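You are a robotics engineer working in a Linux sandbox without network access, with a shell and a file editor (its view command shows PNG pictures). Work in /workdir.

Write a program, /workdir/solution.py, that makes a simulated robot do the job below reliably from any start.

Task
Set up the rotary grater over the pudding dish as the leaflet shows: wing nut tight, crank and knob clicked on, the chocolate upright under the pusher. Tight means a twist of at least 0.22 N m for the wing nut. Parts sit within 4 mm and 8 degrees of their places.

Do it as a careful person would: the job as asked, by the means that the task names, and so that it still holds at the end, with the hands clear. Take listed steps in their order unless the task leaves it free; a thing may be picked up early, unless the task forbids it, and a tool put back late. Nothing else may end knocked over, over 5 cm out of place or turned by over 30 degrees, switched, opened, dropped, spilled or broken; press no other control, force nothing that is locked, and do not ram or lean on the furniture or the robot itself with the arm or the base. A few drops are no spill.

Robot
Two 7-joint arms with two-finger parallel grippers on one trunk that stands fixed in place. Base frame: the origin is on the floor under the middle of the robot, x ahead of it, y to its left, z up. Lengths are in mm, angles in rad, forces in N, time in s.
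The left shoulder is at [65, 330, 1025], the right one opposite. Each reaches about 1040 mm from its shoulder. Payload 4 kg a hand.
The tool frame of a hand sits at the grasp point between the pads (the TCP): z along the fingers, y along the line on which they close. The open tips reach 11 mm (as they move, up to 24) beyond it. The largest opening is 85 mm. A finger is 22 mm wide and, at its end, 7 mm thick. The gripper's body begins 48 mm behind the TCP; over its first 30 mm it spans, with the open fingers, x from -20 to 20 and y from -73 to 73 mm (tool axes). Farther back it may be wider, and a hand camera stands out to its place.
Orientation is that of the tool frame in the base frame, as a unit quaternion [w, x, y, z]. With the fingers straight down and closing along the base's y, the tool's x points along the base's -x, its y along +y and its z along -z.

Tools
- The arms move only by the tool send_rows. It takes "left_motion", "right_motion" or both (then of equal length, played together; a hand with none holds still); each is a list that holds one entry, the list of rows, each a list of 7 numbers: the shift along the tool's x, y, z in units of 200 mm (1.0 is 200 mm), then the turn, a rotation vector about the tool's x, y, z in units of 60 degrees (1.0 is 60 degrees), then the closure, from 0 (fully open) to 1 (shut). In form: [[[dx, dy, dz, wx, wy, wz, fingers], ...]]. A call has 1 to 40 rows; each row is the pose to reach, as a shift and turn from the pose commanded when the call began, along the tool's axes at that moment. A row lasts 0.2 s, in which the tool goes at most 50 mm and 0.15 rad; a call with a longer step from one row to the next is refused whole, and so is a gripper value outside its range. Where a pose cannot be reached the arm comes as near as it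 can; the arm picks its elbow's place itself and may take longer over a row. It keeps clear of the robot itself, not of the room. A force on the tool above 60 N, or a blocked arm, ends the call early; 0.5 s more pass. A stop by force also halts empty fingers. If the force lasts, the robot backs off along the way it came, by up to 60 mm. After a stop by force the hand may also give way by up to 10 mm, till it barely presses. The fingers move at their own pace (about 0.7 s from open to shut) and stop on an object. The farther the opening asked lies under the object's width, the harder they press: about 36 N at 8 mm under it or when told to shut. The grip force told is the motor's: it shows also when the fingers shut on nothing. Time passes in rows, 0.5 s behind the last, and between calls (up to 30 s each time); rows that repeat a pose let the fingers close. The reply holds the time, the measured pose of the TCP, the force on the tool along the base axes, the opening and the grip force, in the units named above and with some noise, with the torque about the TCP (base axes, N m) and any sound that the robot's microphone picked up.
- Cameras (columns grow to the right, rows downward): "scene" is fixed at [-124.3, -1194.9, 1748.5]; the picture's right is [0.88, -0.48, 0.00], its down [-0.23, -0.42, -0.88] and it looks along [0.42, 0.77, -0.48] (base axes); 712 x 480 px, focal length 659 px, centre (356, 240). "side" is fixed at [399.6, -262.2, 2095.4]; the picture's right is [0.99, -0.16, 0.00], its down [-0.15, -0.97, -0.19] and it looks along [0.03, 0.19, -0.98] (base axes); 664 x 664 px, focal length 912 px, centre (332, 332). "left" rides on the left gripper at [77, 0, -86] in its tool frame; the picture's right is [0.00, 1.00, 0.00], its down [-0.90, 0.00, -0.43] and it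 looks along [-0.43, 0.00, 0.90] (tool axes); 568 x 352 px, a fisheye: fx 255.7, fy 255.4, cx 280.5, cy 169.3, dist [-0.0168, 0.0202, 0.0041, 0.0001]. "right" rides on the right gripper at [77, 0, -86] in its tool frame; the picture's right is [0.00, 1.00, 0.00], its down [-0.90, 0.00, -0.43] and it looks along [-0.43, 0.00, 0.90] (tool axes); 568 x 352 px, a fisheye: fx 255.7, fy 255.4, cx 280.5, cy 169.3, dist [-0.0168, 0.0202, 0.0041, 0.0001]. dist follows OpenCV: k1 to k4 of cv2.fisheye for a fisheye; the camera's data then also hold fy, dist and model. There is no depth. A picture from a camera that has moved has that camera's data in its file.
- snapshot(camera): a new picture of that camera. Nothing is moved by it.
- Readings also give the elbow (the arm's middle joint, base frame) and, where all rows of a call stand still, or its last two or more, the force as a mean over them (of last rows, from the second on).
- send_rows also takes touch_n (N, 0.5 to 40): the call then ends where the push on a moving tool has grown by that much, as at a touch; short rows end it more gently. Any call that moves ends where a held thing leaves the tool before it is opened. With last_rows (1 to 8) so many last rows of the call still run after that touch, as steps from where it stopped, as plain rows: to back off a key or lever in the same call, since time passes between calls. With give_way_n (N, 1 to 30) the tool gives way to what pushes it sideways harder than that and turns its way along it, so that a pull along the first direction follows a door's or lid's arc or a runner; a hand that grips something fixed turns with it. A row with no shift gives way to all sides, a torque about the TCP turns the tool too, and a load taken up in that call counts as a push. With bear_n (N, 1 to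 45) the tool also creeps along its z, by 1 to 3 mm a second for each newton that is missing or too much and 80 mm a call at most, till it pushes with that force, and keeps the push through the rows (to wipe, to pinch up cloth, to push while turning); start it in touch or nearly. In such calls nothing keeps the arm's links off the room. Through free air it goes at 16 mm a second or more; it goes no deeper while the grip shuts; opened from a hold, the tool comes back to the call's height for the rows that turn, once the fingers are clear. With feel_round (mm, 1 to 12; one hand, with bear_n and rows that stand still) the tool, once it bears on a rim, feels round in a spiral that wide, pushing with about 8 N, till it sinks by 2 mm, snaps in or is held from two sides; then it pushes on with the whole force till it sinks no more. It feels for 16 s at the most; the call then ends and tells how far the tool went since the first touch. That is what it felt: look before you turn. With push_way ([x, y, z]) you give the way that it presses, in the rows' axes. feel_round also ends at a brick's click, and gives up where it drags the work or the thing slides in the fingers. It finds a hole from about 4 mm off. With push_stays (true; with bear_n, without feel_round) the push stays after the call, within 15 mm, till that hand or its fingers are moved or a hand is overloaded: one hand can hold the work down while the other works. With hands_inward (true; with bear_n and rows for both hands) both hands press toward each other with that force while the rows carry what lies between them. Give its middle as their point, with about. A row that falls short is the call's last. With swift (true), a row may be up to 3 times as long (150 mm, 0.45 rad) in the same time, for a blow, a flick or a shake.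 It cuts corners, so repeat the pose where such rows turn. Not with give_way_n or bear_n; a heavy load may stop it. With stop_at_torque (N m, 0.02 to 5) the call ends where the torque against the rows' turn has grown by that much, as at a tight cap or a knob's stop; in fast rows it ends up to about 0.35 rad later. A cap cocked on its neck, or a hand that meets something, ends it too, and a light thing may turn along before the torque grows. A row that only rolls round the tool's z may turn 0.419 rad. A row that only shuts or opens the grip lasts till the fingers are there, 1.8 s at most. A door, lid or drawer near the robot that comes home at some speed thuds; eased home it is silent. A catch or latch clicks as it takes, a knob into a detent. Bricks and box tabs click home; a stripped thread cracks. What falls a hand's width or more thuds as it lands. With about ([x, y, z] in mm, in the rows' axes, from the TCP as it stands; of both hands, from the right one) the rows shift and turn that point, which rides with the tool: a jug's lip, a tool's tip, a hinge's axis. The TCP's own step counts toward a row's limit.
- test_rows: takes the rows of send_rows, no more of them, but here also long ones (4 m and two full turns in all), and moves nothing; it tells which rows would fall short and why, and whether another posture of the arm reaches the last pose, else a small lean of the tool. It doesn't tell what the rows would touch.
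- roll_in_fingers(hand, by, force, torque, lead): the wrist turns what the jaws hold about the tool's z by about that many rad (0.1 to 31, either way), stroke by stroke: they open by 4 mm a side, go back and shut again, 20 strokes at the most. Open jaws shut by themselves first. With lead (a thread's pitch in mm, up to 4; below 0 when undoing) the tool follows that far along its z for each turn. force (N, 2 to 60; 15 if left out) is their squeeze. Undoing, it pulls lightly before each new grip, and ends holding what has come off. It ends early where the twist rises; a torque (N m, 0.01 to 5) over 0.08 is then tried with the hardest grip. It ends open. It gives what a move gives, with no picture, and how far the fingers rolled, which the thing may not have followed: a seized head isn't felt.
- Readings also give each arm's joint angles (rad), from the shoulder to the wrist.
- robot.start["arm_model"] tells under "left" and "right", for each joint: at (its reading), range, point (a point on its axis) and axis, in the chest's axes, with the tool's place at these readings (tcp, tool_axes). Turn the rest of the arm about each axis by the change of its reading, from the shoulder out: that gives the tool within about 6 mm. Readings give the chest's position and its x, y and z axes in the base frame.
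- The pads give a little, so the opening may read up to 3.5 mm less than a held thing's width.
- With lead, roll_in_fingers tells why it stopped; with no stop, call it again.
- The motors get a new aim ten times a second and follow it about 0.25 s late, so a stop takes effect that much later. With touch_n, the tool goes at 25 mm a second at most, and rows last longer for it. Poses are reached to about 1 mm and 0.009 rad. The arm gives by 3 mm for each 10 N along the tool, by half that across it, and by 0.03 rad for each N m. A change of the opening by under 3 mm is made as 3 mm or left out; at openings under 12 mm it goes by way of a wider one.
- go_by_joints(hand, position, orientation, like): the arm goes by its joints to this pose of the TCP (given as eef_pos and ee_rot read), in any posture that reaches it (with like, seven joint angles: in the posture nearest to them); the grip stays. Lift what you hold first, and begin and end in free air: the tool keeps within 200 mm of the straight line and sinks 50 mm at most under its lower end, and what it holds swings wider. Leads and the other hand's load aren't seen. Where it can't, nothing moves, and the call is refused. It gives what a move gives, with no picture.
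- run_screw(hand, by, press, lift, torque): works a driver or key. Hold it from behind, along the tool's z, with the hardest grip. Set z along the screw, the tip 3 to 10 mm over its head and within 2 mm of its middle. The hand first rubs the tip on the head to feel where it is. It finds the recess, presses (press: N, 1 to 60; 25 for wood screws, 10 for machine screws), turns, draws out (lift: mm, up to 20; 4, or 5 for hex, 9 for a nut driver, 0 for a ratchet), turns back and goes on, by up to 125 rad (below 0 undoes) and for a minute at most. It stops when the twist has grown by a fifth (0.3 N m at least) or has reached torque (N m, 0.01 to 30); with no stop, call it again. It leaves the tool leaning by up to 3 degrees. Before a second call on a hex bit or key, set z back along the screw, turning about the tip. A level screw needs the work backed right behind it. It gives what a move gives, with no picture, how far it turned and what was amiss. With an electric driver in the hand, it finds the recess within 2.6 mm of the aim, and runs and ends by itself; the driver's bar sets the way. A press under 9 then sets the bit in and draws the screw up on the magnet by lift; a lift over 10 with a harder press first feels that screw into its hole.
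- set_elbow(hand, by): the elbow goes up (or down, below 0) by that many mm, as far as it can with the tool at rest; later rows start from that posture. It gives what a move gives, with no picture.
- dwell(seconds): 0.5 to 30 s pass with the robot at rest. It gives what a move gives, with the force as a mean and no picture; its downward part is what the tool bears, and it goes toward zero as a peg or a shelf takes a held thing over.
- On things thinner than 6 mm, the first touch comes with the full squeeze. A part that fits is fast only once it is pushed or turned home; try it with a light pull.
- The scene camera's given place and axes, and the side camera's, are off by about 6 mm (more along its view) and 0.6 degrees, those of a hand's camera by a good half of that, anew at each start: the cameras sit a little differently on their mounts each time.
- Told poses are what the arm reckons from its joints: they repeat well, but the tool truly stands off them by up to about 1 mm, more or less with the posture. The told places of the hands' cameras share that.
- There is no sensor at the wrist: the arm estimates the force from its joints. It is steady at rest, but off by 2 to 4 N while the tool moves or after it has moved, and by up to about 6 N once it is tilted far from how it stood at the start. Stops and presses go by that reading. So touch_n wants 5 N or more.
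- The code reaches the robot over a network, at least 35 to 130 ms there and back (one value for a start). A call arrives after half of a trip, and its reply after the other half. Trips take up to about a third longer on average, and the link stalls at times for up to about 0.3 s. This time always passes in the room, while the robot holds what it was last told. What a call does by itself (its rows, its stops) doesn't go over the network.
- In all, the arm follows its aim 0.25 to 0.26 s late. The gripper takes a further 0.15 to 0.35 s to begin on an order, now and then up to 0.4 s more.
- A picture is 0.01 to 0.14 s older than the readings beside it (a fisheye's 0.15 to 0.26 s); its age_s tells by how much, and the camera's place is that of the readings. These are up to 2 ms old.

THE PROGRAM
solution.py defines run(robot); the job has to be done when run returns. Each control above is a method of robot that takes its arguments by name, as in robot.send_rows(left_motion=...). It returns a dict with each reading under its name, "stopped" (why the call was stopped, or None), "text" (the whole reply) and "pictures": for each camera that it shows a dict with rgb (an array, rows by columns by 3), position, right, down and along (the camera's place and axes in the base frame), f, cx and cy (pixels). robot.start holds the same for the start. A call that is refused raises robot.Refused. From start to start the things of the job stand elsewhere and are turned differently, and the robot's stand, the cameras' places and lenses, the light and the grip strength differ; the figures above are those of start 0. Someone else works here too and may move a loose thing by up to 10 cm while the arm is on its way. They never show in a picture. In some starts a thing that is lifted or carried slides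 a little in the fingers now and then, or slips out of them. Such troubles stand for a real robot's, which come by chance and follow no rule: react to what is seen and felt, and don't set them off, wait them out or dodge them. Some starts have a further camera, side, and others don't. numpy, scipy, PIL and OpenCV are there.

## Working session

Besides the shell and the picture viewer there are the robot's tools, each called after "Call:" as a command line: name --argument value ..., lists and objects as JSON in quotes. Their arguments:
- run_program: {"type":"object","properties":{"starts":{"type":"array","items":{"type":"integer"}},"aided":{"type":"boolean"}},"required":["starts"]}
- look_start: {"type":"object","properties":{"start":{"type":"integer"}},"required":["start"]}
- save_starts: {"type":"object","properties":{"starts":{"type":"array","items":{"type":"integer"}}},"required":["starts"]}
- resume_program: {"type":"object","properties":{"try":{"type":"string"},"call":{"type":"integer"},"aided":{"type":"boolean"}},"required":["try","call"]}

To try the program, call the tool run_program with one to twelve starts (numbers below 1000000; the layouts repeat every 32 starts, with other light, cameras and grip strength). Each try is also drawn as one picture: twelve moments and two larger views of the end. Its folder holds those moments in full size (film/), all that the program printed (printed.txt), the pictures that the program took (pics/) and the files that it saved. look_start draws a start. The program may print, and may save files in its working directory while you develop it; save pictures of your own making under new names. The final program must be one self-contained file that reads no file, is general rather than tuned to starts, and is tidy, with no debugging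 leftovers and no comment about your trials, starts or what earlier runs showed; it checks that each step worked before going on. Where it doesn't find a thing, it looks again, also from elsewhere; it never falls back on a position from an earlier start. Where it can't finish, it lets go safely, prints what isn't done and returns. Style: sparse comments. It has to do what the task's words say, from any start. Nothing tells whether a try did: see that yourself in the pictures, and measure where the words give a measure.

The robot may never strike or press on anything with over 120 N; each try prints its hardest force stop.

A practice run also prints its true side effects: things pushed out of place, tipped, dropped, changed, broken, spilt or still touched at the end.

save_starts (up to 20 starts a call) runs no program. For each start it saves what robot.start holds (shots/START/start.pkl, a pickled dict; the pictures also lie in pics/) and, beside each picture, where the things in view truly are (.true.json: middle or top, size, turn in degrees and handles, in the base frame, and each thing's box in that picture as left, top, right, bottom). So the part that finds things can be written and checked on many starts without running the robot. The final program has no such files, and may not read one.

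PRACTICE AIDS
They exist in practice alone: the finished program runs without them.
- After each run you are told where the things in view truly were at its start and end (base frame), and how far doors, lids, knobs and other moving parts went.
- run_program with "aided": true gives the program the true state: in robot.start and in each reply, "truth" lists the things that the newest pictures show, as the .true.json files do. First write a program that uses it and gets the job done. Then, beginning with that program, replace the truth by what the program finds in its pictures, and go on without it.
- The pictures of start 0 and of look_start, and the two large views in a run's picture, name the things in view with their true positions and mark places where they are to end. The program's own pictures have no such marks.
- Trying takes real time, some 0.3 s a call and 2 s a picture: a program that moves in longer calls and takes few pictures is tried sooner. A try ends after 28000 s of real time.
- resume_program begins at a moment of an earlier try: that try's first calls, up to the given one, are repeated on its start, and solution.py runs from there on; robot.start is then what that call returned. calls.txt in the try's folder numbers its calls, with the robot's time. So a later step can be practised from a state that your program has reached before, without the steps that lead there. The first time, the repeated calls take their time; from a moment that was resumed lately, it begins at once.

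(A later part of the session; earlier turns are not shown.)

```bash
cd /workdir; cat src/f_room.py src/g_arm.py
```

```text
# ---------------------------------------------------------------- the room, and ways through it

def region(*planes):
    """Convex solid: the points p with n.p <= n.q for each (n, q)."""
    return np.array([[*unit(vec(*n)), -unit(vec(*n)) @ vec(*q)] for n, q in planes])


def kitchen(corner):
    """The fixed furniture, laid out from the hob's front left corner."""
    def at(x, y, z=0):
        return corner[0] + x, corner[1] + y, COUNTER + z

    def block(x, y0, y1, z):
        return region(((-1, 0, 0), at(x, 0)), ((0, -1, 0), at(0, y0)), ((0, 1, 0), at(0, y1)), ((0, 0, 1), at(0, 0, z)))

    return {
        "counter": block(-95, -2000, 2000, 0),
        "fridge": block(-118, 540, 2000, 2000),
        "fridge handle": block(-185, 1060, 1140, 2000),
        "hob": block(0, -2000, -35, 58),
        "pot": block(0, -2000, -255, 165),
        "back wall": block(530, -2000, 2000, 2000),
        "leaflet": region(((-0.82, 0, 0.57), at(302, 0)), ((0, 0, 1), at(0, 0, 285)), ((0, -1, 0), at(0, 30))),
        "hood": region(((-0.79, 0, -0.61), at(422, 0, 440)), ((0, 1, 0), at(0, 70)), ((0, 0, -1), at(0, 0, 440))),
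    }


def room_gap(room, P):
    """Distance of the points P from the furniture."""
    free = np.inf
    for planes in room.values():
        out = P @ planes[:, :3].T + planes[:, 3]
        free = np.minimum(free, np.linalg.norm(np.maximum(out, 0), axis=-1) + np.minimum(out.max(-1), 0))
    return free


def line_of_balls(a, b, radius, n):
    return np.c_[np.linspace(a, b, n), np.full(n, radius)]


TRUNK = np.r_[line_of_balls(vec(-70, 0, 750), vec(-70, 0, 1450), 35, 17), [[-15, 0, 1540, 105]]]


def hand_balls(opening, load=None):
    """Balls (x, y, z, radius) in the tool frame that cover the hand, and the points it carries."""
    y, tip = opening / 2, tip_reach(opening)
    balls = [(0, 0, z, 43) for z in (-265, -225, -185, -150, -115)] + [(81, 0, -98, 25), (-42, 0, -102, 23)]
    for s in (-1, 1):
        balls += [(62, 26 * s, -151, 24), (0, s * (y + 3), tip - 9, 13), (0, s * (y + 3), tip - 28, 13),
                  (0, s * (y + 16), tip - 47, 19), (0, s * (44 + 0.13 * opening), -64 - 0.1 * opening, 25)]
    if load is not None:
        cells = np.unique(np.round(load / 14), axis=0) * 14
        balls += [(*c, 10) for c in cells]
    return np.array(balls, float)


def arm_balls(chain, Q, hand):
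    """Centres (per posture) and radii of the balls that cover an arm."""
    elbow, wrist, T = chain.forward(Q)
    upper = [chain.shoulder + s * (elbow - chain.shoulder) for s in np.linspace(0.25, 1, 6)]
    fore = [elbow + s * (wrist - elbow) for s in np.linspace(0.17, 1, 6)]
    tool = np.einsum("nij,kj->nki", T[:, :3, :3], hand[:, :3]) + T[:, None, :3, 3]
    return np.concatenate([np.stack(upper + fore, 1), tool], 1), np.r_[[52] * 5, 68, 58, 48, 46, 46, 50, 58, hand[:, 3]]


def ball_gap(C, balls):
    return (cdist(C.reshape(-1, 3), balls[:, :3]) - balls[:, 3]).min(1).reshape(C.shape[:2])


class Space:
    """What an arm must keep clear of: furniture, the robot (balls) and the things on the counter (points)."""

    def __init__(self, chain, hand, room, balls, points):
        self.chain, self.hand, self.room = chain, hand, room
        self.balls, self.things = np.r_[TRUNK, balls], cKDTree(points)
        self.column = line_of_balls(chain.shoulder - 280 * EZ, chain.shoulder, 70, 6)

    def room_round(self, Q, count=None):
        """Free room round each ball of each posture; of the first `count` balls alone if given."""
        C, r = arm_balls(self.chain, Q, self.hand)
        C, r = C[:, :count], r[:count]
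        free = np.minimum(self.things.query(C, distance_upper_bound=110)[0], ball_gap(C, self.balls) - 15)
        free[:, 10:] = np.minimum(free[:, 10:], ball_gap(C[:, 10:], self.column))
        return np.minimum(np.minimum(free, room_gap(self.room, C)) - r, 50)

    def clearance(self, Q):
        return self.room_round(Q).min(1)

    def hand_room(self, poses):
        """Free room round the hand and its load at each of these poses."""
        C = self.hand[:, :3] @ np.swapaxes(poses[..., :3, :3], -1, -2) + poses[..., None, :3, 3]
        return (np.minimum(self.things.query(C, distance_upper_bound=55)[0], room_gap(self.room, C)) - self.hand[:, 3]).min(-1)

    def postures(self, T, count=None):
        """The postures that reach T, and how awkward each is."""
        Q = self.chain.inverse(T, np.arange(-130, 131, 10))
        Q = Q[(self.chain.slack(Q) > 0.07) & (Q[:, 3] > 0.3)]
        if not len(Q):
            return Q, np.zeros(0)
        free = self.room_round(Q, count)
        ok = (free[:, :12].min(1) > 12) & (free.min(1) > 3)
        Q, links = Q[ok], free[ok, :12].min(1)
        tight = np.c_[self.chain.slack(Q) / 0.4, (Q[:, 3] - 0.2) / 0.45, np.abs(Q[:, 5]) / 0.4, links / 50]
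        return Q, 15 * (np.maximum(1 - tight, 0) ** 2).sum(1)

    def thread(self, stages, now):
        """The easiest unbroken run of postures through the stages (postures, awkwardness), and its cost."""
        total, links = stages[0][1] + 0.7 * np.linalg.norm(stages[0][0] - now, axis=1), []
        for (before, _), (Q, cost) in zip(stages, stages[1:]):
            if not len(before) or not len(Q):
                return None, np.inf
            far = cdist(before, Q)
            options = total[:, None] + np.where(far < 1.0, 3 * far ** 2, np.inf)
            links.append(options.argmin(0))
            total = options.min(0) + cost * 3 / len(stages)
        picks = [total.argmin()]
        for link in links[::-1]:
            picks.append(link[picks[-1]])
        return [Q[k] for (Q, _), k in zip(stages, picks[::-1])], total.min()

    def open_between(self, a, b, margin):
        Q = np.linspace(a, b, int((np.abs(b - a) * vec(1, 1, 0.8, 0.8, 0.5, 0.5, 0.3)).sum() / 0.04) + 2)
        return (self.clearance(Q) >= margin(Q)).all()

    def route(self, a, b):
        """Postures from a to b with free straight ways between them, or None."""
        ends, rng = self.clearance(np.array([a, b])), np.random.default_rng(0)
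        for wanted in (20, 8):
            def margin(Q):
                return np.minimum(wanted, (ends - 2.5 + 25 * cdist(Q, [a, b]) ** 2).min(1))

            path = [a, b] if self.open_between(a, b, margin) else self.explore(a, b, margin, rng)
            if path:
                return self.shorten(path, margin, rng)
        return None

    def explore(self, a, b, margin, rng):
        trees = [([a], [-1]), ([b], [-1])]

        def grow(tree, goal, most):
            nodes, parents = tree
            k = int(np.linalg.norm(np.array(nodes) - goal, axis=1).argmin())
            for _ in range(most):
                d = goal - nodes[k]
                last = np.linalg.norm(d) < 0.4
                q = goal if last else nodes[k] + 0.4 * unit(d)
                if not self.open_between(nodes[k], q, margin):
                    break
                nodes.append(q)
                parents.append(k)
                k = len(nodes) - 1
                if last:
                    return k, True
            return k, False

        def branch(tree, k):
            return [] if k < 0 else branch(tree, tree[1][k]) + [tree[0][k]]

        for n in range(900):
            s = rng.random()
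            goal = a + s * (b - a) + rng.normal(size=7) * (0.3 + min(n, 300) / 400)
            goal = np.clip(goal, self.chain.limits[:, 0] + 0.1, self.chain.limits[:, 1] - 0.1)
            i, _ = grow(trees[n % 2], goal, 2)
            j, met = grow(trees[1 - n % 2], trees[n % 2][0][i], 30)
            if met:
                i, j = (i, j) if n % 2 == 0 else (j, i)
                return branch(trees[0], i) + branch(trees[1], j)[::-1][1:]
        return None

    def shorten(self, path, margin, rng):
        for _ in range(60):
            if len(path) < 3:
                break
            i, j = np.sort(rng.choice(len(path) - 1, 2, replace=False))
            p, q = (path[k] + rng.random() * (path[k + 1] - path[k]) for k in (i, j))
            if self.open_between(p, q, margin):
                path = path[:i + 1] + [p, q] + path[j + 1:]
        short = [0]
        while short[-1] < len(path) - 1:
            i = short[-1]
            short.append(next(j for j in range(len(path) - 1, i, -1) if j == i + 1 or self.open_between(path[i], path[j], margin)))
        return [path[k] for k in short]


# ---------------------------------------------------------------- the arms

class Trouble(Exception):
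    """A step went wrong and can be tried again."""


class Lost(Exception):
    """The job can't be finished."""


def between(A, B, s):
    return pose(A[:3, 3] + s * (B[:3, 3] - A[:3, 3]), A[:3, :3] @ rot(s * rotvec(inv(A) @ B)))


class Arm:
    def __init__(self, cell, side):
        self.cell, self.side = cell, side
        self.chain = Chain(cell.reply["arm_model"][side], vec(*cell.reply["chest position"]))
        self.mount = np.eye(4)
        self.closure = float(np.clip(1 - self.opening / 85, 0, 1))
        self.holds = self.held = self.width = None

    def read(self, key):
        return np.array(self.cell.reply[f"{self.side}_{key}"], float)

    T = property(lambda self: read_pose(self.cell.reply, self.side))
    q = property(lambda self: self.read("joint angles"))
    force = property(lambda self: self.read("contact_force"))
    moment = property(lambda self: self.read("moment"))
    opening = property(lambda self: float(self.read("opening")))

    def rows(self, poses):
        steps = [inv(self.T) @ T for T in poses]
        return [[[*(D[:3, 3] / 200).tolist(), *(rotvec(D) / np.radians(60)).tolist(), self.closure] for D in steps]]

    def follow(self, poses, **options):
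        return self.cell.call("send_rows", **{self.side + "_motion": self.rows(poses)}, **options)

    def move(self, T, step=25, rest=1, **options):
        """Straight to T, `step` mm a row."""
        while True:
            start = self.T
            far, turned = gap(start, T)
            n = int(max(far / step, turned / 7)) + 1
            reply = self.follow([between(start, T, k / n) for k in range(1, min(n, 36) + 1)] + [T] * rest * (n <= 36), **options)
            if n <= 36 or reply["stopped"] or gap(start, self.T)[0] < 1:
                return reply

    def slide(self, d, **options):
        return self.move(moved(self.T, d), **options)

    def go(self, T, **options):
        self.check(self.move(T, **options))

    def open_to(self, opening, T=None):
        self.closure = float(np.clip(1 - opening / 85, 0, 1))
        return self.follow([self.T if T is None else T] * 3)

    def hop(self, q, T=None, splits=2):
        """Through free air to the posture q."""
        T = self.chain.forward(q)[2][0] if T is None else T
        try:
            reply = self.cell.call("go_by_joints", hand=self.side, position=T[:3, 3].tolist(), orientation=quaternion(T), like=q.tolist())
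        except self.cell.robot.Refused:
            if splits:
                self.hop(self.q + 0.45 * (q - self.q), None, splits - 1)
                return self.hop(q, T, splits - 1)
            reply = self.move(T)
        self.check(reply)

    def check(self, reply):
        if reply["stopped"]:
            raise Trouble(reply["stopped"])
        if self.holds and self.opening < self.width - 5:
            raise Trouble(f"the {self.holds} has slipped out of the fingers")

    def view(self, reply):
        return View(reply["pictures"][self.side], self.mount, apply(self.T, hand_screen(self.opening)))

    def look(self):
        self.cell.call("dwell", seconds=0.5)
        return self.view(self.cell.robot.snapshot(camera=self.side))
```

```bash
cd /workdir; cat src/h_plan.py src/i_cell.py
```

```text
# ---------------------------------------------------------------- ways to take a part and bring it to its place

def across(heading, height):
    return shift(z=height) @ turn(EZ, heading + 90) @ DOWN


def endwise(height):
    return shift(z=height) @ turn(EX, 90)


# the tool's pose in the part, the width there, how far the pads may reach beyond, cost
PINCHES = {
    "housing": [(across(90, 122), 37.2, 9, 0), (across(0, 124), 42.2, 5, 10), (across(90, 89.7), 56, 15, 20),
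                (across(90, 42), 32, 15, 20), (across(0, 42), 32, 15, 20)],
    "washer": [(across(0, 5.5), 21.6, 4.2, 0)],
    "nut": [(across(90, 6), 16, 4.7, 0), (across(0, 13), 34, 9, 12)],
    "dish": [(across(0, 29), 57.4, 10, 0)],
    "drum": [(across(0, 90), 52.6, 11, 0)],
    "crank": [(across(90, 11), 25, 9.5, 0)] + [(across(a, 13.5), 25, 5, 5) for a in (0, 30, 60, 120, 150)],
    "knob": [(across(0, 26), 24.6, 8, 0), (endwise(17.5), 35, 15, 15)],
    "hopper": [(across(90, 29), 42.3, 12, 0), (across(0, 29), 47.3, 12, 0)],
    "chocolate": [(across(0, 25), 22.2, 5, 0)],
    "pusher": [(across(90, 29), 26.6, 6, 0), (across(0, 29), 31.2, 6, 0)],
}
PLAY = 12

# in the leaflet's order: what a part sits on, its pose there, and how far before that it starts its way in
SEATS = {
    "housing": ("base", POST, 48),
    "washer": ("base", STUD @ shift(z=6.6), 30),
    "nut": ("base", STUD @ shift(z=20.6), 18),
    "dish": ("base", RECESS @ shift(z=-9.5), 27),
    "drum": ("housing", AXLE @ shift(z=49.5) @ DOWN, 88),
    "crank": ("housing", AXLE @ shift(z=34), 28),
    "knob": ("crank", shift(52, 0, 7.5), 35),
    "hopper": ("housing", shift(z=119), 24),
    "chocolate": ("housing", shift(z=140), 30),
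    "pusher": ("housing", shift(z=142.5), 29),
}

Goal = namedtuple("Goal", "pose out cost")
Plan = namedtuple("Plan", "cost arm name width held pick goal poses postures")


def seat_of(name, at, loose):
    parent, T, _ = SEATS[name]
    return (seat_of(parent, at, loose) if parent in loose else at[parent]) @ T


def seat_goals(name, at, loose):
    T = seat_of(name, at, loose)
    return [Goal(T @ S, T[:3, 2] * SEATS[name][2], 0) for S in (spins(24) if name == "nut" else SPINS[name])]


def pinch(frame, tilt, width, room):
    """The tool's pose in a part's frame; a tilt above 0 brings the hand's camera over the part."""
    down = vec(-np.sin(np.radians(tilt)), 0, np.cos(np.radians(tilt)))
    tip = tip_reach(width)
    middle, corner = vec(0, 0, tip - 9), vec(-11 * np.clip(tilt / 20, -1, 1), 0, tip)
    reach = 11 * abs(down[0]) + 9 * max(down[2], 0)
    spot = middle
    if abs(tilt) < 80 and reach > room:
        spot = middle + (corner - middle) * min(1, (reach - room) / ((corner - middle) @ down))
    return frame @ turn(EY, tilt) @ pose(-spot)


def lean(T):
    return angle(T[:3, 2], -EZ)


def awkward(T, free):
    """Cost of a tool pose with so much room round the hand: leaning, with the camera low, or in a tight spot."""
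    return 0.06 * lean(T) + 8 * max(0, -T[2, 0]) + 60 / max(free - 3, 0.5) - 5


def upward(T):
    return [moved(T, h * EZ) for h in (0, 20, 40, 60)]


def way_in(T, out):
    return [T, T @ shift(z=-30), moved(T, out / 2)] + upward(moved(T, out))[:3]


class Planner:
    """Plans for one part among the things `at` their poses; `holder` is the arm that has it already."""

    def __init__(self, cell, name, at, holder=None):
        self.cell, self.name, self.start, self.holder = cell, name, at[name], holder
        self.others = cloud({k: T for k, T in at.items() if k != name})
        self.loose = cKDTree(cloud({k: T for k, T in at.items() if k != name and k in cell.loose}))
        self.bare = {arm: cell.space(arm, self.others, hand_balls(50), alone=True) for arm in cell.arms}
        self.known = {}

    def room_for(self, poses, opening):
        if not any(arm.chain.within_reach(poses[0]) for arm in self.cell.arms):
            return 0
        corners = np.array([apply(T, hand_corners(opening)[2:]) for T in poses])
        free = min(room_gap(self.cell.walls, corners).min() - 4, corners[..., 2].min() - COUNTER + 1)
        for T in poses:
            if free > 4:
                free = min(free, hand_clearance(T, opening, self.others))
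        return free

    def picks(self, G, width):
        """(cost, tool pose, the part in the tool's frame) for the pinch G on each like side of the part."""
        own = apply(self.start, CLOUD[self.name])
        for S in ALIKE[self.name]:
            T = self.start @ S @ G
            if T[2, 2] > -0.3 or abs(T[2, 1]) > 0.72:
                continue
            tips = np.r_[hand_corners(width)[:2], hand_corners(width + PLAY)[:2]]
            back = max(0, COUNTER + 1.2 - apply(T, tips)[..., 2].min()) / -T[2, 2]
            T = T @ shift(z=-back)
            free = self.room_for(upward(T), width + PLAY) if back < 7 else 0
            if free > 4 and min(hand_clearance(A, width + PLAY, own) for A in upward(T)[:2]) > 3:
                yield awkward(T, free) + back + 10 * T[2, 1] ** 2, T, inv(G @ shift(z=-round(back, 1)))

    def places(self, held, width, goals):
        for goal in goals:
            T = goal.pose @ inv(held)
            free = self.room_for(way_in(T, goal.out), width + PLAY - 3) if T[2, 2] < -0.03 else 0
            if free > 4:
                yield awkward(T, free) + goal.cost, goal

    def open_to_part(self, goal):
        swept = [apply(moved(goal.pose, s * goal.out), CLOUD[self.name]) for s in (0, 0.5, 1)]
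        return self.loose.query(np.concatenate(swept), distance_upper_bound=7)[0].min() > 6

    def grips(self):
        """(cost, width, tool pose, the part in the tool's frame) for all ways to take the part."""
        if self.holder:
            return [(0, round(self.holder.opening), self.holder.T, self.holder.held)]
        return [(cost + c, width, T, held)
                for frame, width, room, cost in PINCHES[self.name]
                for flip in ((0, 180) if len(SPINS[self.name]) == 1 else (0,))
                for tilt in range(-170, 171, 10)
                for c, T, held in self.picks(pinch(frame @ turn(EZ, flip), tilt, width, room), width)]

    def options(self, goals):
        goals, places, found = [goal for goal in goals if self.open_to_part(goal)], {}, []
        for cost, width, T, held in self.grips() if goals else ():
            key = (held.round(1) + 0).tobytes()
            if key not in places:
                places[key] = list(self.places(held, width, goals))
            for c, goal in places[key]:
                turned = 3 - np.trace((T @ held)[:3, :3].T @ goal.pose[:3, :3])
                found.append((cost + c + turned, width, T, held, goal))
        return sorted(found, key=lambda option: option[0])

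    def carry(self, space, pick, held, goal, long_way):
        """Tool poses that lift the part, take it low across the counter and bring it before its place."""
        first, last = moved(pick @ held, 40 * EZ), moved(goal.pose, goal.out)
        spin, way = rotvec(last @ inv(first)), last[:3, 3] - first[:3, 3]
        if long_way:
            spin = spin - 2 * np.pi * unit(spin)
        lifts, found = np.arange(0, 221, 20), []
        for bend in (0, 70, -70, 140, -140):
            n = int(max(np.hypot(np.linalg.norm(way), 2.3 * bend) / 70, np.linalg.norm(spin) / 0.45)) + 1
            s = np.linspace(0, 1, 3 * n + 1)[:, None]
            track = first[:3, 3] + s * way + 4 * s * (1 - s) * bend * unit(np.cross(EZ, way))
            if bend and not self.cell.over_counter(track[1:-1], 20).all():
                continue
            line = np.array([pose(p, rot(t * spin) @ first[:3, :3]) @ inv(held) for p, t in zip(track, s)])
            grid = np.array([shift(z=h) for h in lifts]) @ line[:, None]
            free = (space.hand_room(grid) > 7) & space.chain.within_reach(grid)
            stretches = [free[max(k - 3, 0):k + 4].all(0) for k in range(0, len(line), 3)]
            if all(stretch.any() for stretch in stretches):
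                poses = [column[stretch.argmax()] for column, stretch in zip(grid[::3], stretches)]
                found.append((np.mean([(T @ held)[2, 3] for T in poses]) + 0.15 * abs(bend), poses + [line[-1]]))
                if found[-1][0] < track[:, 2].mean() + 35:
                    break
        return min(found, key=lambda f: f[0])[1] if found else None

    def stage(self, arm, T):
        key = arm.side, T.round(1).tobytes()
            self.known[key] = self.bare[arm].postures(T, 14)

    def best(self, goals, also=None):
        """The easiest plan that brings the part to one of the goals, or None."""
        best, tries = None, 0
        for cost, width, pick, held, goal in self.options(goals):
            if tries > 120 or best and (cost > best.cost or tries > 10):
                break
            for arm in [self.holder] if self.holder else self.cell.arms:
                ends = [(arm.q[None], np.zeros(1)) if self.holder else self.stage(arm, pick)]
                if len(ends[0][0]):
                    ends.append(self.stage(arm, goal.pose @ inv(held)))
                if not len(ends[-1][0]) or best and cost + sum(c.min() for _, c in ends) > best.cost:
                    continue
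                tries += 1
                space = self.cell.space(arm, self.others, hand_balls(width, apply(held, CLOUD[self.name])), alone=True)
                for long_way in (False, True) if gap(pick @ held, goal.pose)[1] > 100 else (False,):
                    poses = self.carry(space, pick, held, goal, long_way)
                    if poses is None:
                        continue
                    stages = [space.postures(T) for T in poses[:-1]] + [self.stage(arm, poses[-1])]
                    postures, effort = space.thread([ends[0], *stages, ends[1]], arm.q)
                    plan = Plan(cost + effort, arm, self.name, width, held, pick, goal, poses, postures)
                    if plan.cost < (best.cost if best else np.inf) and (also is None or also(plan)):
                        best = plan
        return best


def in_the_way(plan, at):
    """The things, nearest first, that the plan's hand or part comes close to."""
    poses = upward(plan.pick) + way_in(plan.goal.pose @ inv(plan.held), plan.goal.out)
    swept = cKDTree(np.concatenate([apply(T @ plan.held, CLOUD[plan.name]) for T in poses[4:]]))
    free = {}
    for name, T in at.items():
        P = apply(T, CLOUD[name])
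        free[name] = min(swept.query(P)[0].min() - 2, *(hand_clearance(A, plan.width + PLAY, P) for A in poses))
    return sorted((name for name in free if free[name] < 8), key=free.get)


def swept(plan):
    """Points of the hand and the part where they pass low over the counter."""
    poses = upward(plan.pick) + way_in(plan.goal.pose @ inv(plan.held), plan.goal.out)
    P = np.concatenate([apply(T, np.r_[hand_corners(plan.width + PLAY).reshape(-1, 3), apply(plan.held, CLOUD[plan.name])]) for T in poses])
    return P[P[:, 2] < COUNTER + 75]


def wrench(base, swing, tilt):
    """The tool's pose on the wing nut, swung round the stud from the side away from the post."""
    return base @ STUD @ shift(z=16.5) @ turn(EZ, swing - 90) @ DOWN @ turn(EY, tilt) @ shift(7.5, 0, -2 - tip_reach(16))


def backing(drum):
    """(cost, tool pose) in which two fingers, 36 mm apart, rest against the end of the drum's collar."""
    along = heading(-drum[:3, 2])
    for roll, tilt, flip in product((0, 20, -20, 40, -40), (0, 20, 40), (0, 180)):
        R = turn(EZ, along + 180) @ turn(EX, roll) @ DOWN @ turn(EY, tilt) @ turn(EZ, flip)
        T = pose(apply(drum, (0, 0, 96))) @ R @ shift(z=(3 if tilt else 12) - tip_reach(36))
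        depth = apply(inv(drum) @ T, hand_corners(36)[:2])[..., 2].min() - 96
        yield abs(roll) / 8 + tilt / 8, moved(T, -depth * drum[:3, 2])


# ---------------------------------------------------------------- getting about

def aimed(spot, yaw, down, distance):
    """Tool pose whose camera looks at the spot along this heading, so many degrees below the level."""
    R = (turn(EZ, yaw + 180) @ DOWN @ turn(EY, 115.5 - down))[:3, :3]
    return pose(spot - R @ (vec(77, 0, -86) + distance * vec(-0.43, 0, 0.9)), R)


class Cell:
    """The robot, the furniture, and where the parts were last seen."""

    def __init__(self, robot):
        self.robot, self.reply = robot, robot.start
        self.right, self.left = self.arms = [Arm(self, side) for side in ("right", "left")]
        self.at, self.loose = {}, set(SEATS)
        self.corner = self.room = None
        self.snapped = False

    def call(self, name, **given):
        self.reply = getattr(self.robot, name)(**given)
        self.snapped |= "snap" in self.reply["text"].partition("heard")[2]
        for arm in self.arms:
            if arm.holds:
                self.at[arm.holds] = arm.T @ arm.held
        return self.reply

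    @property
    def walls(self):
        return {name: planes for name, planes in self.room.items() if name != "counter"}

    def other(self, arm):
        return self.left if arm is self.right else self.right

    def over_counter(self, P, margin=0):
        P = P[..., :2] - self.corner
        return ((P > vec(-48, 0) + margin) & (P < vec(302, 525) - margin)).all(-1)

    def on_counter(self, x, y, z=0):
        return vec(*(self.corner + (x, y)), COUNTER + z)

    def obstacles(self):
        if not self.at:
            return np.array([self.on_counter(x, y, 130) for x in range(-40, 300, 15) for y in range(0, 525, 15)])
        return cloud({name: T for name, T in self.at.items() if name not in (self.right.holds, self.left.holds)})

    def space(self, arm, points=None, hand=None, alone=False):
        other = self.other(arm)
        balls = line_of_balls(other.chain.shoulder - 280 * EZ, other.chain.shoulder, 70, 6)
        if not alone:
            C, r = arm_balls(other.chain, other.q, hand_balls(other.opening))
            balls = np.r_[np.c_[C[0], r], balls]
        if hand is None:
            hand = hand_balls(arm.opening, apply(arm.held, CLOUD[arm.holds]) if arm.holds else None)
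        return Space(arm.chain, hand, self.room, balls, self.obstacles() if points is None else points)

    def travel(self, arm, T, posture=None):
        """Round all obstacles to the tool pose T."""
        space = self.space(arm)
        if posture is None:
            Q, cost = space.postures(T, 14)
            if not len(Q):
                raise Trouble(f"the {arm.side} arm can't reach its goal")
            posture = Q[(cost + 2 * np.linalg.norm(Q - arm.q, axis=1)).argmin()]
        space.room = self.room | {"counter": self.room["counter"] - vec(0, 0, 0, 40) * self.room["counter"][:, 2:3]}
        path = space.route(arm.q, posture)
        if path is None:
            raise Trouble(f"the {arm.side} arm finds no free way")
        stops = [q for a, b in zip(path, path[1:]) for q in np.linspace(a, b, int(np.abs(b - a)[:6].max() / 0.8) + 2)[1:]]
        for q in stops[:-1]:
            arm.hop(q)
        arm.hop(posture, T)

    def park(self, arm):
        side = 1 if arm is self.left else -1
        T = pose((150, 300 * side, 1150)) @ turn(EZ, 90 * side) @ DOWN
        if gap(arm.T, T)[0] > 10:
            self.travel(arm, T)

    def withdraw(self, arm):
        """Out from among the things, by the straight ways that leave the hand most room."""
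        points, space = self.obstacles(), self.space(arm)
        for _ in range(4):
            T = arm.T
            if space.hand_room(T) > 14 and T[2, 3] > COUNTER + 65:
                return

            def room(way):
                poses = [moved(T, d * way) for d in (4, 10, 20, 35)]
                if not len(space.postures(poses[-1], 12)[0]):
                    return -100
                return sum(min(hand_clearance(A, round(arm.opening), points), 9) for A in poses) + space.hand_room(poses[-1]) / 2 + 5 * way[2]

            back = -T[:3, 2]
            ways = [unit(a * back + b * EZ + c * T[:3, 0]) for a, b, c in ((1, 0, 0), (0, 1, 0), (1, 1, 0), (1, 0, 1), (1, 0, -1))]
            arm.go(moved(T, 35 * max(ways, key=room)), step=12)

    def viewpoint(self, arm, spot, yaw, down, distance):
        """(cost, tool pose, posture) from which the arm sees the spot about as asked."""
        space, options = self.space(arm), [(np.inf, None, None)]
        for turned in range(-180, 180, 30):
            for steeper in (0, -20, 20):
                for farther in (0, 50):
                    cost = abs(turned) / 8 + abs(steeper) / 4 + farther / 10
                    T = aimed(spot, yaw + turned, down + steeper, distance + farther)
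                    if cost < min(o[0] for o in options) and space.hand_room(T) > 15:
                        Q, effort = space.postures(T)
                        effort = cost + effort + np.linalg.norm(Q - arm.q, axis=1)
                        options += [(c, T, q) for c, q in zip(effort, Q)]
        return min(options, key=lambda o: o[0])

    def look_at(self, arm, spot, yaw, down, distance):
        _, T, posture = self.viewpoint(arm, spot, yaw, down, distance)
        if T is None:
            raise Trouble(f"the {arm.side} arm finds no place to look from")
        self.travel(arm, T, posture)
        return arm.look()
```

```bash
cd /workdir; cat src/j_watch.py src/k_handle.py
```

```text
# ---------------------------------------------------------------- keeping track of the things

SURVEY = ((60, 100, -60), (200, 110, -45), (200, 270, 0), (190, 420, 45), (50, 420, 90), (50, 270, 30))
LARGE_FIRST = ("base", "housing", "drum", "dish", "hopper", "crank", "pusher", "chocolate", "knob", "washer", "nut")
NEAR_ALIKE = {"knob": shift(z=35) @ DOWN, "hopper": turn(EZ, 90), "pusher": turn(EZ, 90)}
LEANING = vec(15, 15, 3, 6, 6, 15)
IN_FINGERS, SLIPPED = vec(0.7, 0.3, 0.7, 0.5, 1.5, 0.5), vec(5, 0.5, 5, 1.5, 15, 1.5)


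class Watch(Cell):
    def __init__(self, robot):
        super().__init__(robot)
        self.missing = set()

    def assembly(self):
        return {name: T for name, T in self.at.items() if name not in self.loose and name != "rest"}

    def put(self, name, T):
        """Note a thing's new pose; what is mounted on the base goes with it."""
        if name == "base" and name in self.at:
            change = T @ inv(self.at[name])
            self.at.update({part: change @ A for part, A in self.assembly().items()})
        self.at[name] = T
        self.missing.discard(name)

    def calibrate(self, arm, views):
        for attempt in range(4):
            mount = camera_mount([view.pic for view in views])
            if mount is not None:
                arm.mount = mount
                for view in views:
                    view.mount = mount
                return
            views.append(self.look_at(arm, self.on_counter(120, 400 - 90 * attempt), 40 * attempt, 90, 260))
        raise Trouble(f"the {arm.side} camera doesn't show its fingers")

    def get_bearings(self):
        views = [arm.view(self.reply) for arm in self.arms]
        self.corner = find_hob(views)
        if self.corner is None:
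            self.corner = find_hob([View(self.robot.snapshot(camera="scene")["pictures"]["scene"], screen=np.zeros((0, 3, 3)))])
        if self.corner is None:
            raise Trouble("the counter isn't in sight")
        self.room = kitchen(self.corner)
        for arm in self.arms:
            arm.open_to(85)
        self.park(self.right)
        views = [self.look_at(self.left, self.on_counter(x, y), yaw, 85, 290) for x, y, yaw in ((60, 400, 30), (110, 250, 0))]
        self.calibrate(self.left, views)
        self.park(self.left)
        more = [self.look_at(self.right, self.on_counter(x, y), yaw, 85, 290) for x, y, yaw in SURVEY]
        self.calibrate(self.right, more)
        self.missing = set(LARGE_FIRST)
        self.recognise(views + more, True)
        self.find_missing()
        drum = self.at["drum"]
        self.at["rest"] = shift(*apply(drum, (0, 0, 51))[:2], COUNTER) @ turn(EZ, heading(drum[:3, 2]))

    def recognise(self, views, usual):
        scan = Scan(views, self.corner + (-60, -60), self.corner + (340, 540))
        for name in LARGE_FIRST:
            if name in self.missing:
                known = {k: T for k, T in self.at.items() if k not in self.missing}
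                match = search(scan, views, name, known, usual)
                if match.share > 0.5:
                    self.put(name, match.pose)

    def find_missing(self):
        """Look for the missing things round where they were, then all over the counter."""
        arms = [arm for arm in self.arms if not arm.holds]
        spots = [(centre(name, self.at[name])[:2] - self.corner, yaw) for name in self.missing & set(self.at) for yaw in (-70, 0, 70)]
        rounds = [[(*np.clip(p + 45 * vec(0, np.sign(yaw)), 0, (260, 480)), yaw) for p, yaw in spots], SURVEY,
                  [(x, y, -yaw) for x, y, yaw in SURVEY]]
        for k, stops in enumerate(rounds):
            if self.missing and stops:
                arm = arms[(k + (np.mean(stops, 0)[1] + self.corner[1] > 60)) % len(arms)]
                if not self.other(arm).holds:
                    self.park(self.other(arm))
                arm.open_to(85)
                self.recognise([self.look_at(arm, self.on_counter(x, y), yaw, 80, 270) for x, y, yaw in stops], False)
        if self.missing:
            raise Lost(f"can't find the {' and the '.join(sorted(self.missing))}")

    def locate(self, view, name):
        """Take a loose part's pose anew from a close picture."""
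        T = self.at[name]
        match = polish([view], name, refit([view], name, T, self.at, reaches=WIDE), self.at)
        if name in NEAR_ALIKE and (name != "knob" or abs(T[2, 2]) < 0.5):
            rivals = [resting(name, match.pose @ NEAR_ALIKE[name])]
            match = max(match, *(polish([view], name, refit([view], name, A, self.at), self.at) for A in rivals), key=share)
        if match.share < 0.5:
            self.missing.add(name)
            raise Trouble(f"the {name} isn't where it was")
        self.put(name, match.pose)

    def locate_assembly(self, view, focus):
        """Take the pose of the base and all on it anew, going most by what is near the focus."""
        parts = self.assembly()
        mesh = sum((MESH[name].at(inv(parts["base"]) @ T) for name, T in parts.items() if name != "base"), MESH["base"])
        hiding = [[view.screen] + [apply(T, MESH[name].tris) for name, T in self.at.items() if name not in parts]]
        match = fit([view], mesh, parts["base"], vec(4, 4, 0.7, 0.1, 0.1, 2), pose(focus), hiding, WIDE, 45)
        if match.share < 0.4:
            self.missing.add("base")
            raise Trouble("the base isn't where it was")
        self.put("base", match.pose)

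    def locate_in_hand(self, view, arm):
        """Take the held part's pose in the fingers anew."""
        name, T = arm.holds, arm.T
        mesh, hiding = MESH[name], screens([view], name, T @ arm.held, self.at)
        pads = T @ shift(z=tip_reach(arm.opening) - 8)
        match = fit([view], mesh, T @ arm.held, IN_FINGERS, pads, hiding, FINE)
        if match.share < 0.65:
            for x, z, turned in product((0, -4, 4), (0, 4), (0, -15, 15)):
                start = pads @ nudge(vec(x, 0, z, 0, turned, 0)) @ inv(pads) @ T @ arm.held
                slipped = fit([view], mesh, start, SLIPPED, pads, hiding, WIDE[2:])
                match = max(match, slipped._replace(share=slipped.share - 0.1), key=share)
        if match.share > 0.35:
            arm.held = inv(T) @ match.pose
            self.at[name] = match.pose
        return match.share

    def watch(self, view, near):
        """Notice if a loose thing near this point has been moved."""
        for name in self.loose - {arm.holds for arm in self.arms}:
            T = self.at[name]
            if np.linalg.norm(centre(name, T) - near) < 170:
                match = refit([view], name, T, self.at, reaches=WIDE[1:])
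                if match.length > 1.5 * RADIUS[name] + 10 and match.share < 0.2:
                    self.missing.add(name)
        if self.missing:
            raise Trouble(f"the {' and the '.join(sorted(self.missing))} has been moved")


# ---------------------------------------------------------------- taking, carrying and setting down

HOVER = 55


class Handler(Watch):
    def holder(self, name):
        return next((arm for arm in self.arms if arm.holds == name), None)

    def plan(self, name, goals, at=None, also=None):
        return Planner(self, name, self.at if at is None else at, self.holder(name) if at is None else None).best(goals, also)

    def take(self, plan):
        arm, name = plan.arm, plan.name
        self.park(self.other(arm))
        arm.open_to(plan.width + PLAY)
        self.travel(arm, plan.poses[0], plan.postures[1])
        arm.go(moved(plan.pick, HOVER * EZ))
        view, before = arm.look(), self.at[name]
        self.locate(view, name)
        self.watch(view, plan.pick[:3, 3])
        pick = min((self.at[name] @ S @ inv(before) @ plan.pick for S in spins(360 if len(SPINS[name]) > 4 else len(SPINS[name]))),
                   key=lambda T: gap(T, plan.pick)[1])
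        far, turned = gap(pick, plan.pick)
        if far > 7 or turned > 12:
            raise Trouble(f"the {name} lies otherwise than thought")
        arm.go(moved(pick, 35 * EZ), touch_n=12)
        try:
            arm.go(pick, step=4, touch_n=10)
            arm.open_to(0)
            if not -4.5 < arm.opening - plan.width < 3:
                raise Trouble(f"the fingers have missed the {name}")
        except Trouble:
            self.missing.add(name)
            raise
        arm.holds, arm.held, arm.width = name, inv(arm.T) @ pick @ plan.held, arm.opening
        arm.go(moved(arm.T, 25 * EZ), step=8)

    def fetch(self, plan):
        """Bring the part before its goal."""
        arm = plan.arm
        if not arm.holds:
            self.take(plan)
        self.park(self.other(arm))
        for T, q in zip(plan.poses, plan.postures[1:]):
            arm.hop(q, T)

    def let_go(self, arm):
        arm.holds = None
        arm.open_to(min(85, arm.opening + PLAY - 2))
        arm.go(arm.T @ shift(z=-20), step=8)
        self.withdraw(arm)

    def set_down(self, plan):
        arm, name = plan.arm, plan.name
        self.fetch(plan)
        view = arm.look()
        self.locate_in_hand(view, arm)
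        low = apply(plan.goal.pose, CLOUD[name])[:, 2].min()
        T = plan.goal.pose @ inv(arm.held)
        arm.go(moved(T, 8 * EZ), step=5, touch_n=10)
        arm.move(moved(T, (COUNTER - 3 - low) * EZ), step=1.5, touch_n=6)
        self.let_go(arm)
        self.at[name] = resting(name, self.at[name])
        self.locate(arm.look(), name)

    def free_spots(self, name, at, keep_clear=()):
        """Places on the counter, well apart, where the part can stand; the roomiest first."""
        P = plane(np.arange(0, 260, 15), np.arange(30, 480, 15), 0).reshape(-1, 3) + self.on_counter(0, 0)
        taken = np.r_[cloud({k: T for k, T in at.items() if k != name}), np.reshape(keep_clear, (-1, 3))]
        room = cKDTree(taken[:, :2]).query(P[:, :2])[0] - RADIUS[name]
        worth = np.minimum(room, 45) - 0.06 * np.linalg.norm(P - centre(name, at[name]), axis=1) - 0.15 * np.maximum(P[:, 0] - 480, 0)
        spots = []
        for k in np.argsort(-worth):
            if room[k] > 6 and all(np.linalg.norm(P[k] - spot) > 80 for spot in spots):
                spots.append(P[k])
        return spots[:4]

    def lay_anew(self, name, suits, keep_clear=()):
        """A plan that lays the part elsewhere so that it suits what comes next; `suits` gives the cost of that."""
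        planner, best = Planner(self, name, self.at, self.holder(name)), None
        order = sorted(range(len(rests(name))), key=lambda k: (k > 0 or name == "knob") * centre(name, rests(name)[k])[2])
        for k in order[name == "drum":] if name != "dish" else order[:1]:
            rest = rests(name)[k]
            turns = spins(8)[:max(1, 8 // len(SPINS[name])) if abs(rest[2, 2]) > 0.99 else 8]
            for spot in self.free_spots(name, self.at, keep_clear):
                for S in turns:
                    T = pose(spot) @ S @ rest
                    plan = planner.best([Goal(T @ A, 25 * EZ, 0) for A in ALIKE[name]])
                    if plan and (best is None or plan.cost < best.cost):
                        plan = plan._replace(cost=plan.cost + suits(self.at | {name: T}))
                        if plan.cost < (best.cost if best else np.inf):
                            best = plan
                if best and best.cost < 45:
                    return best
            if best:
                return best
        return None
```

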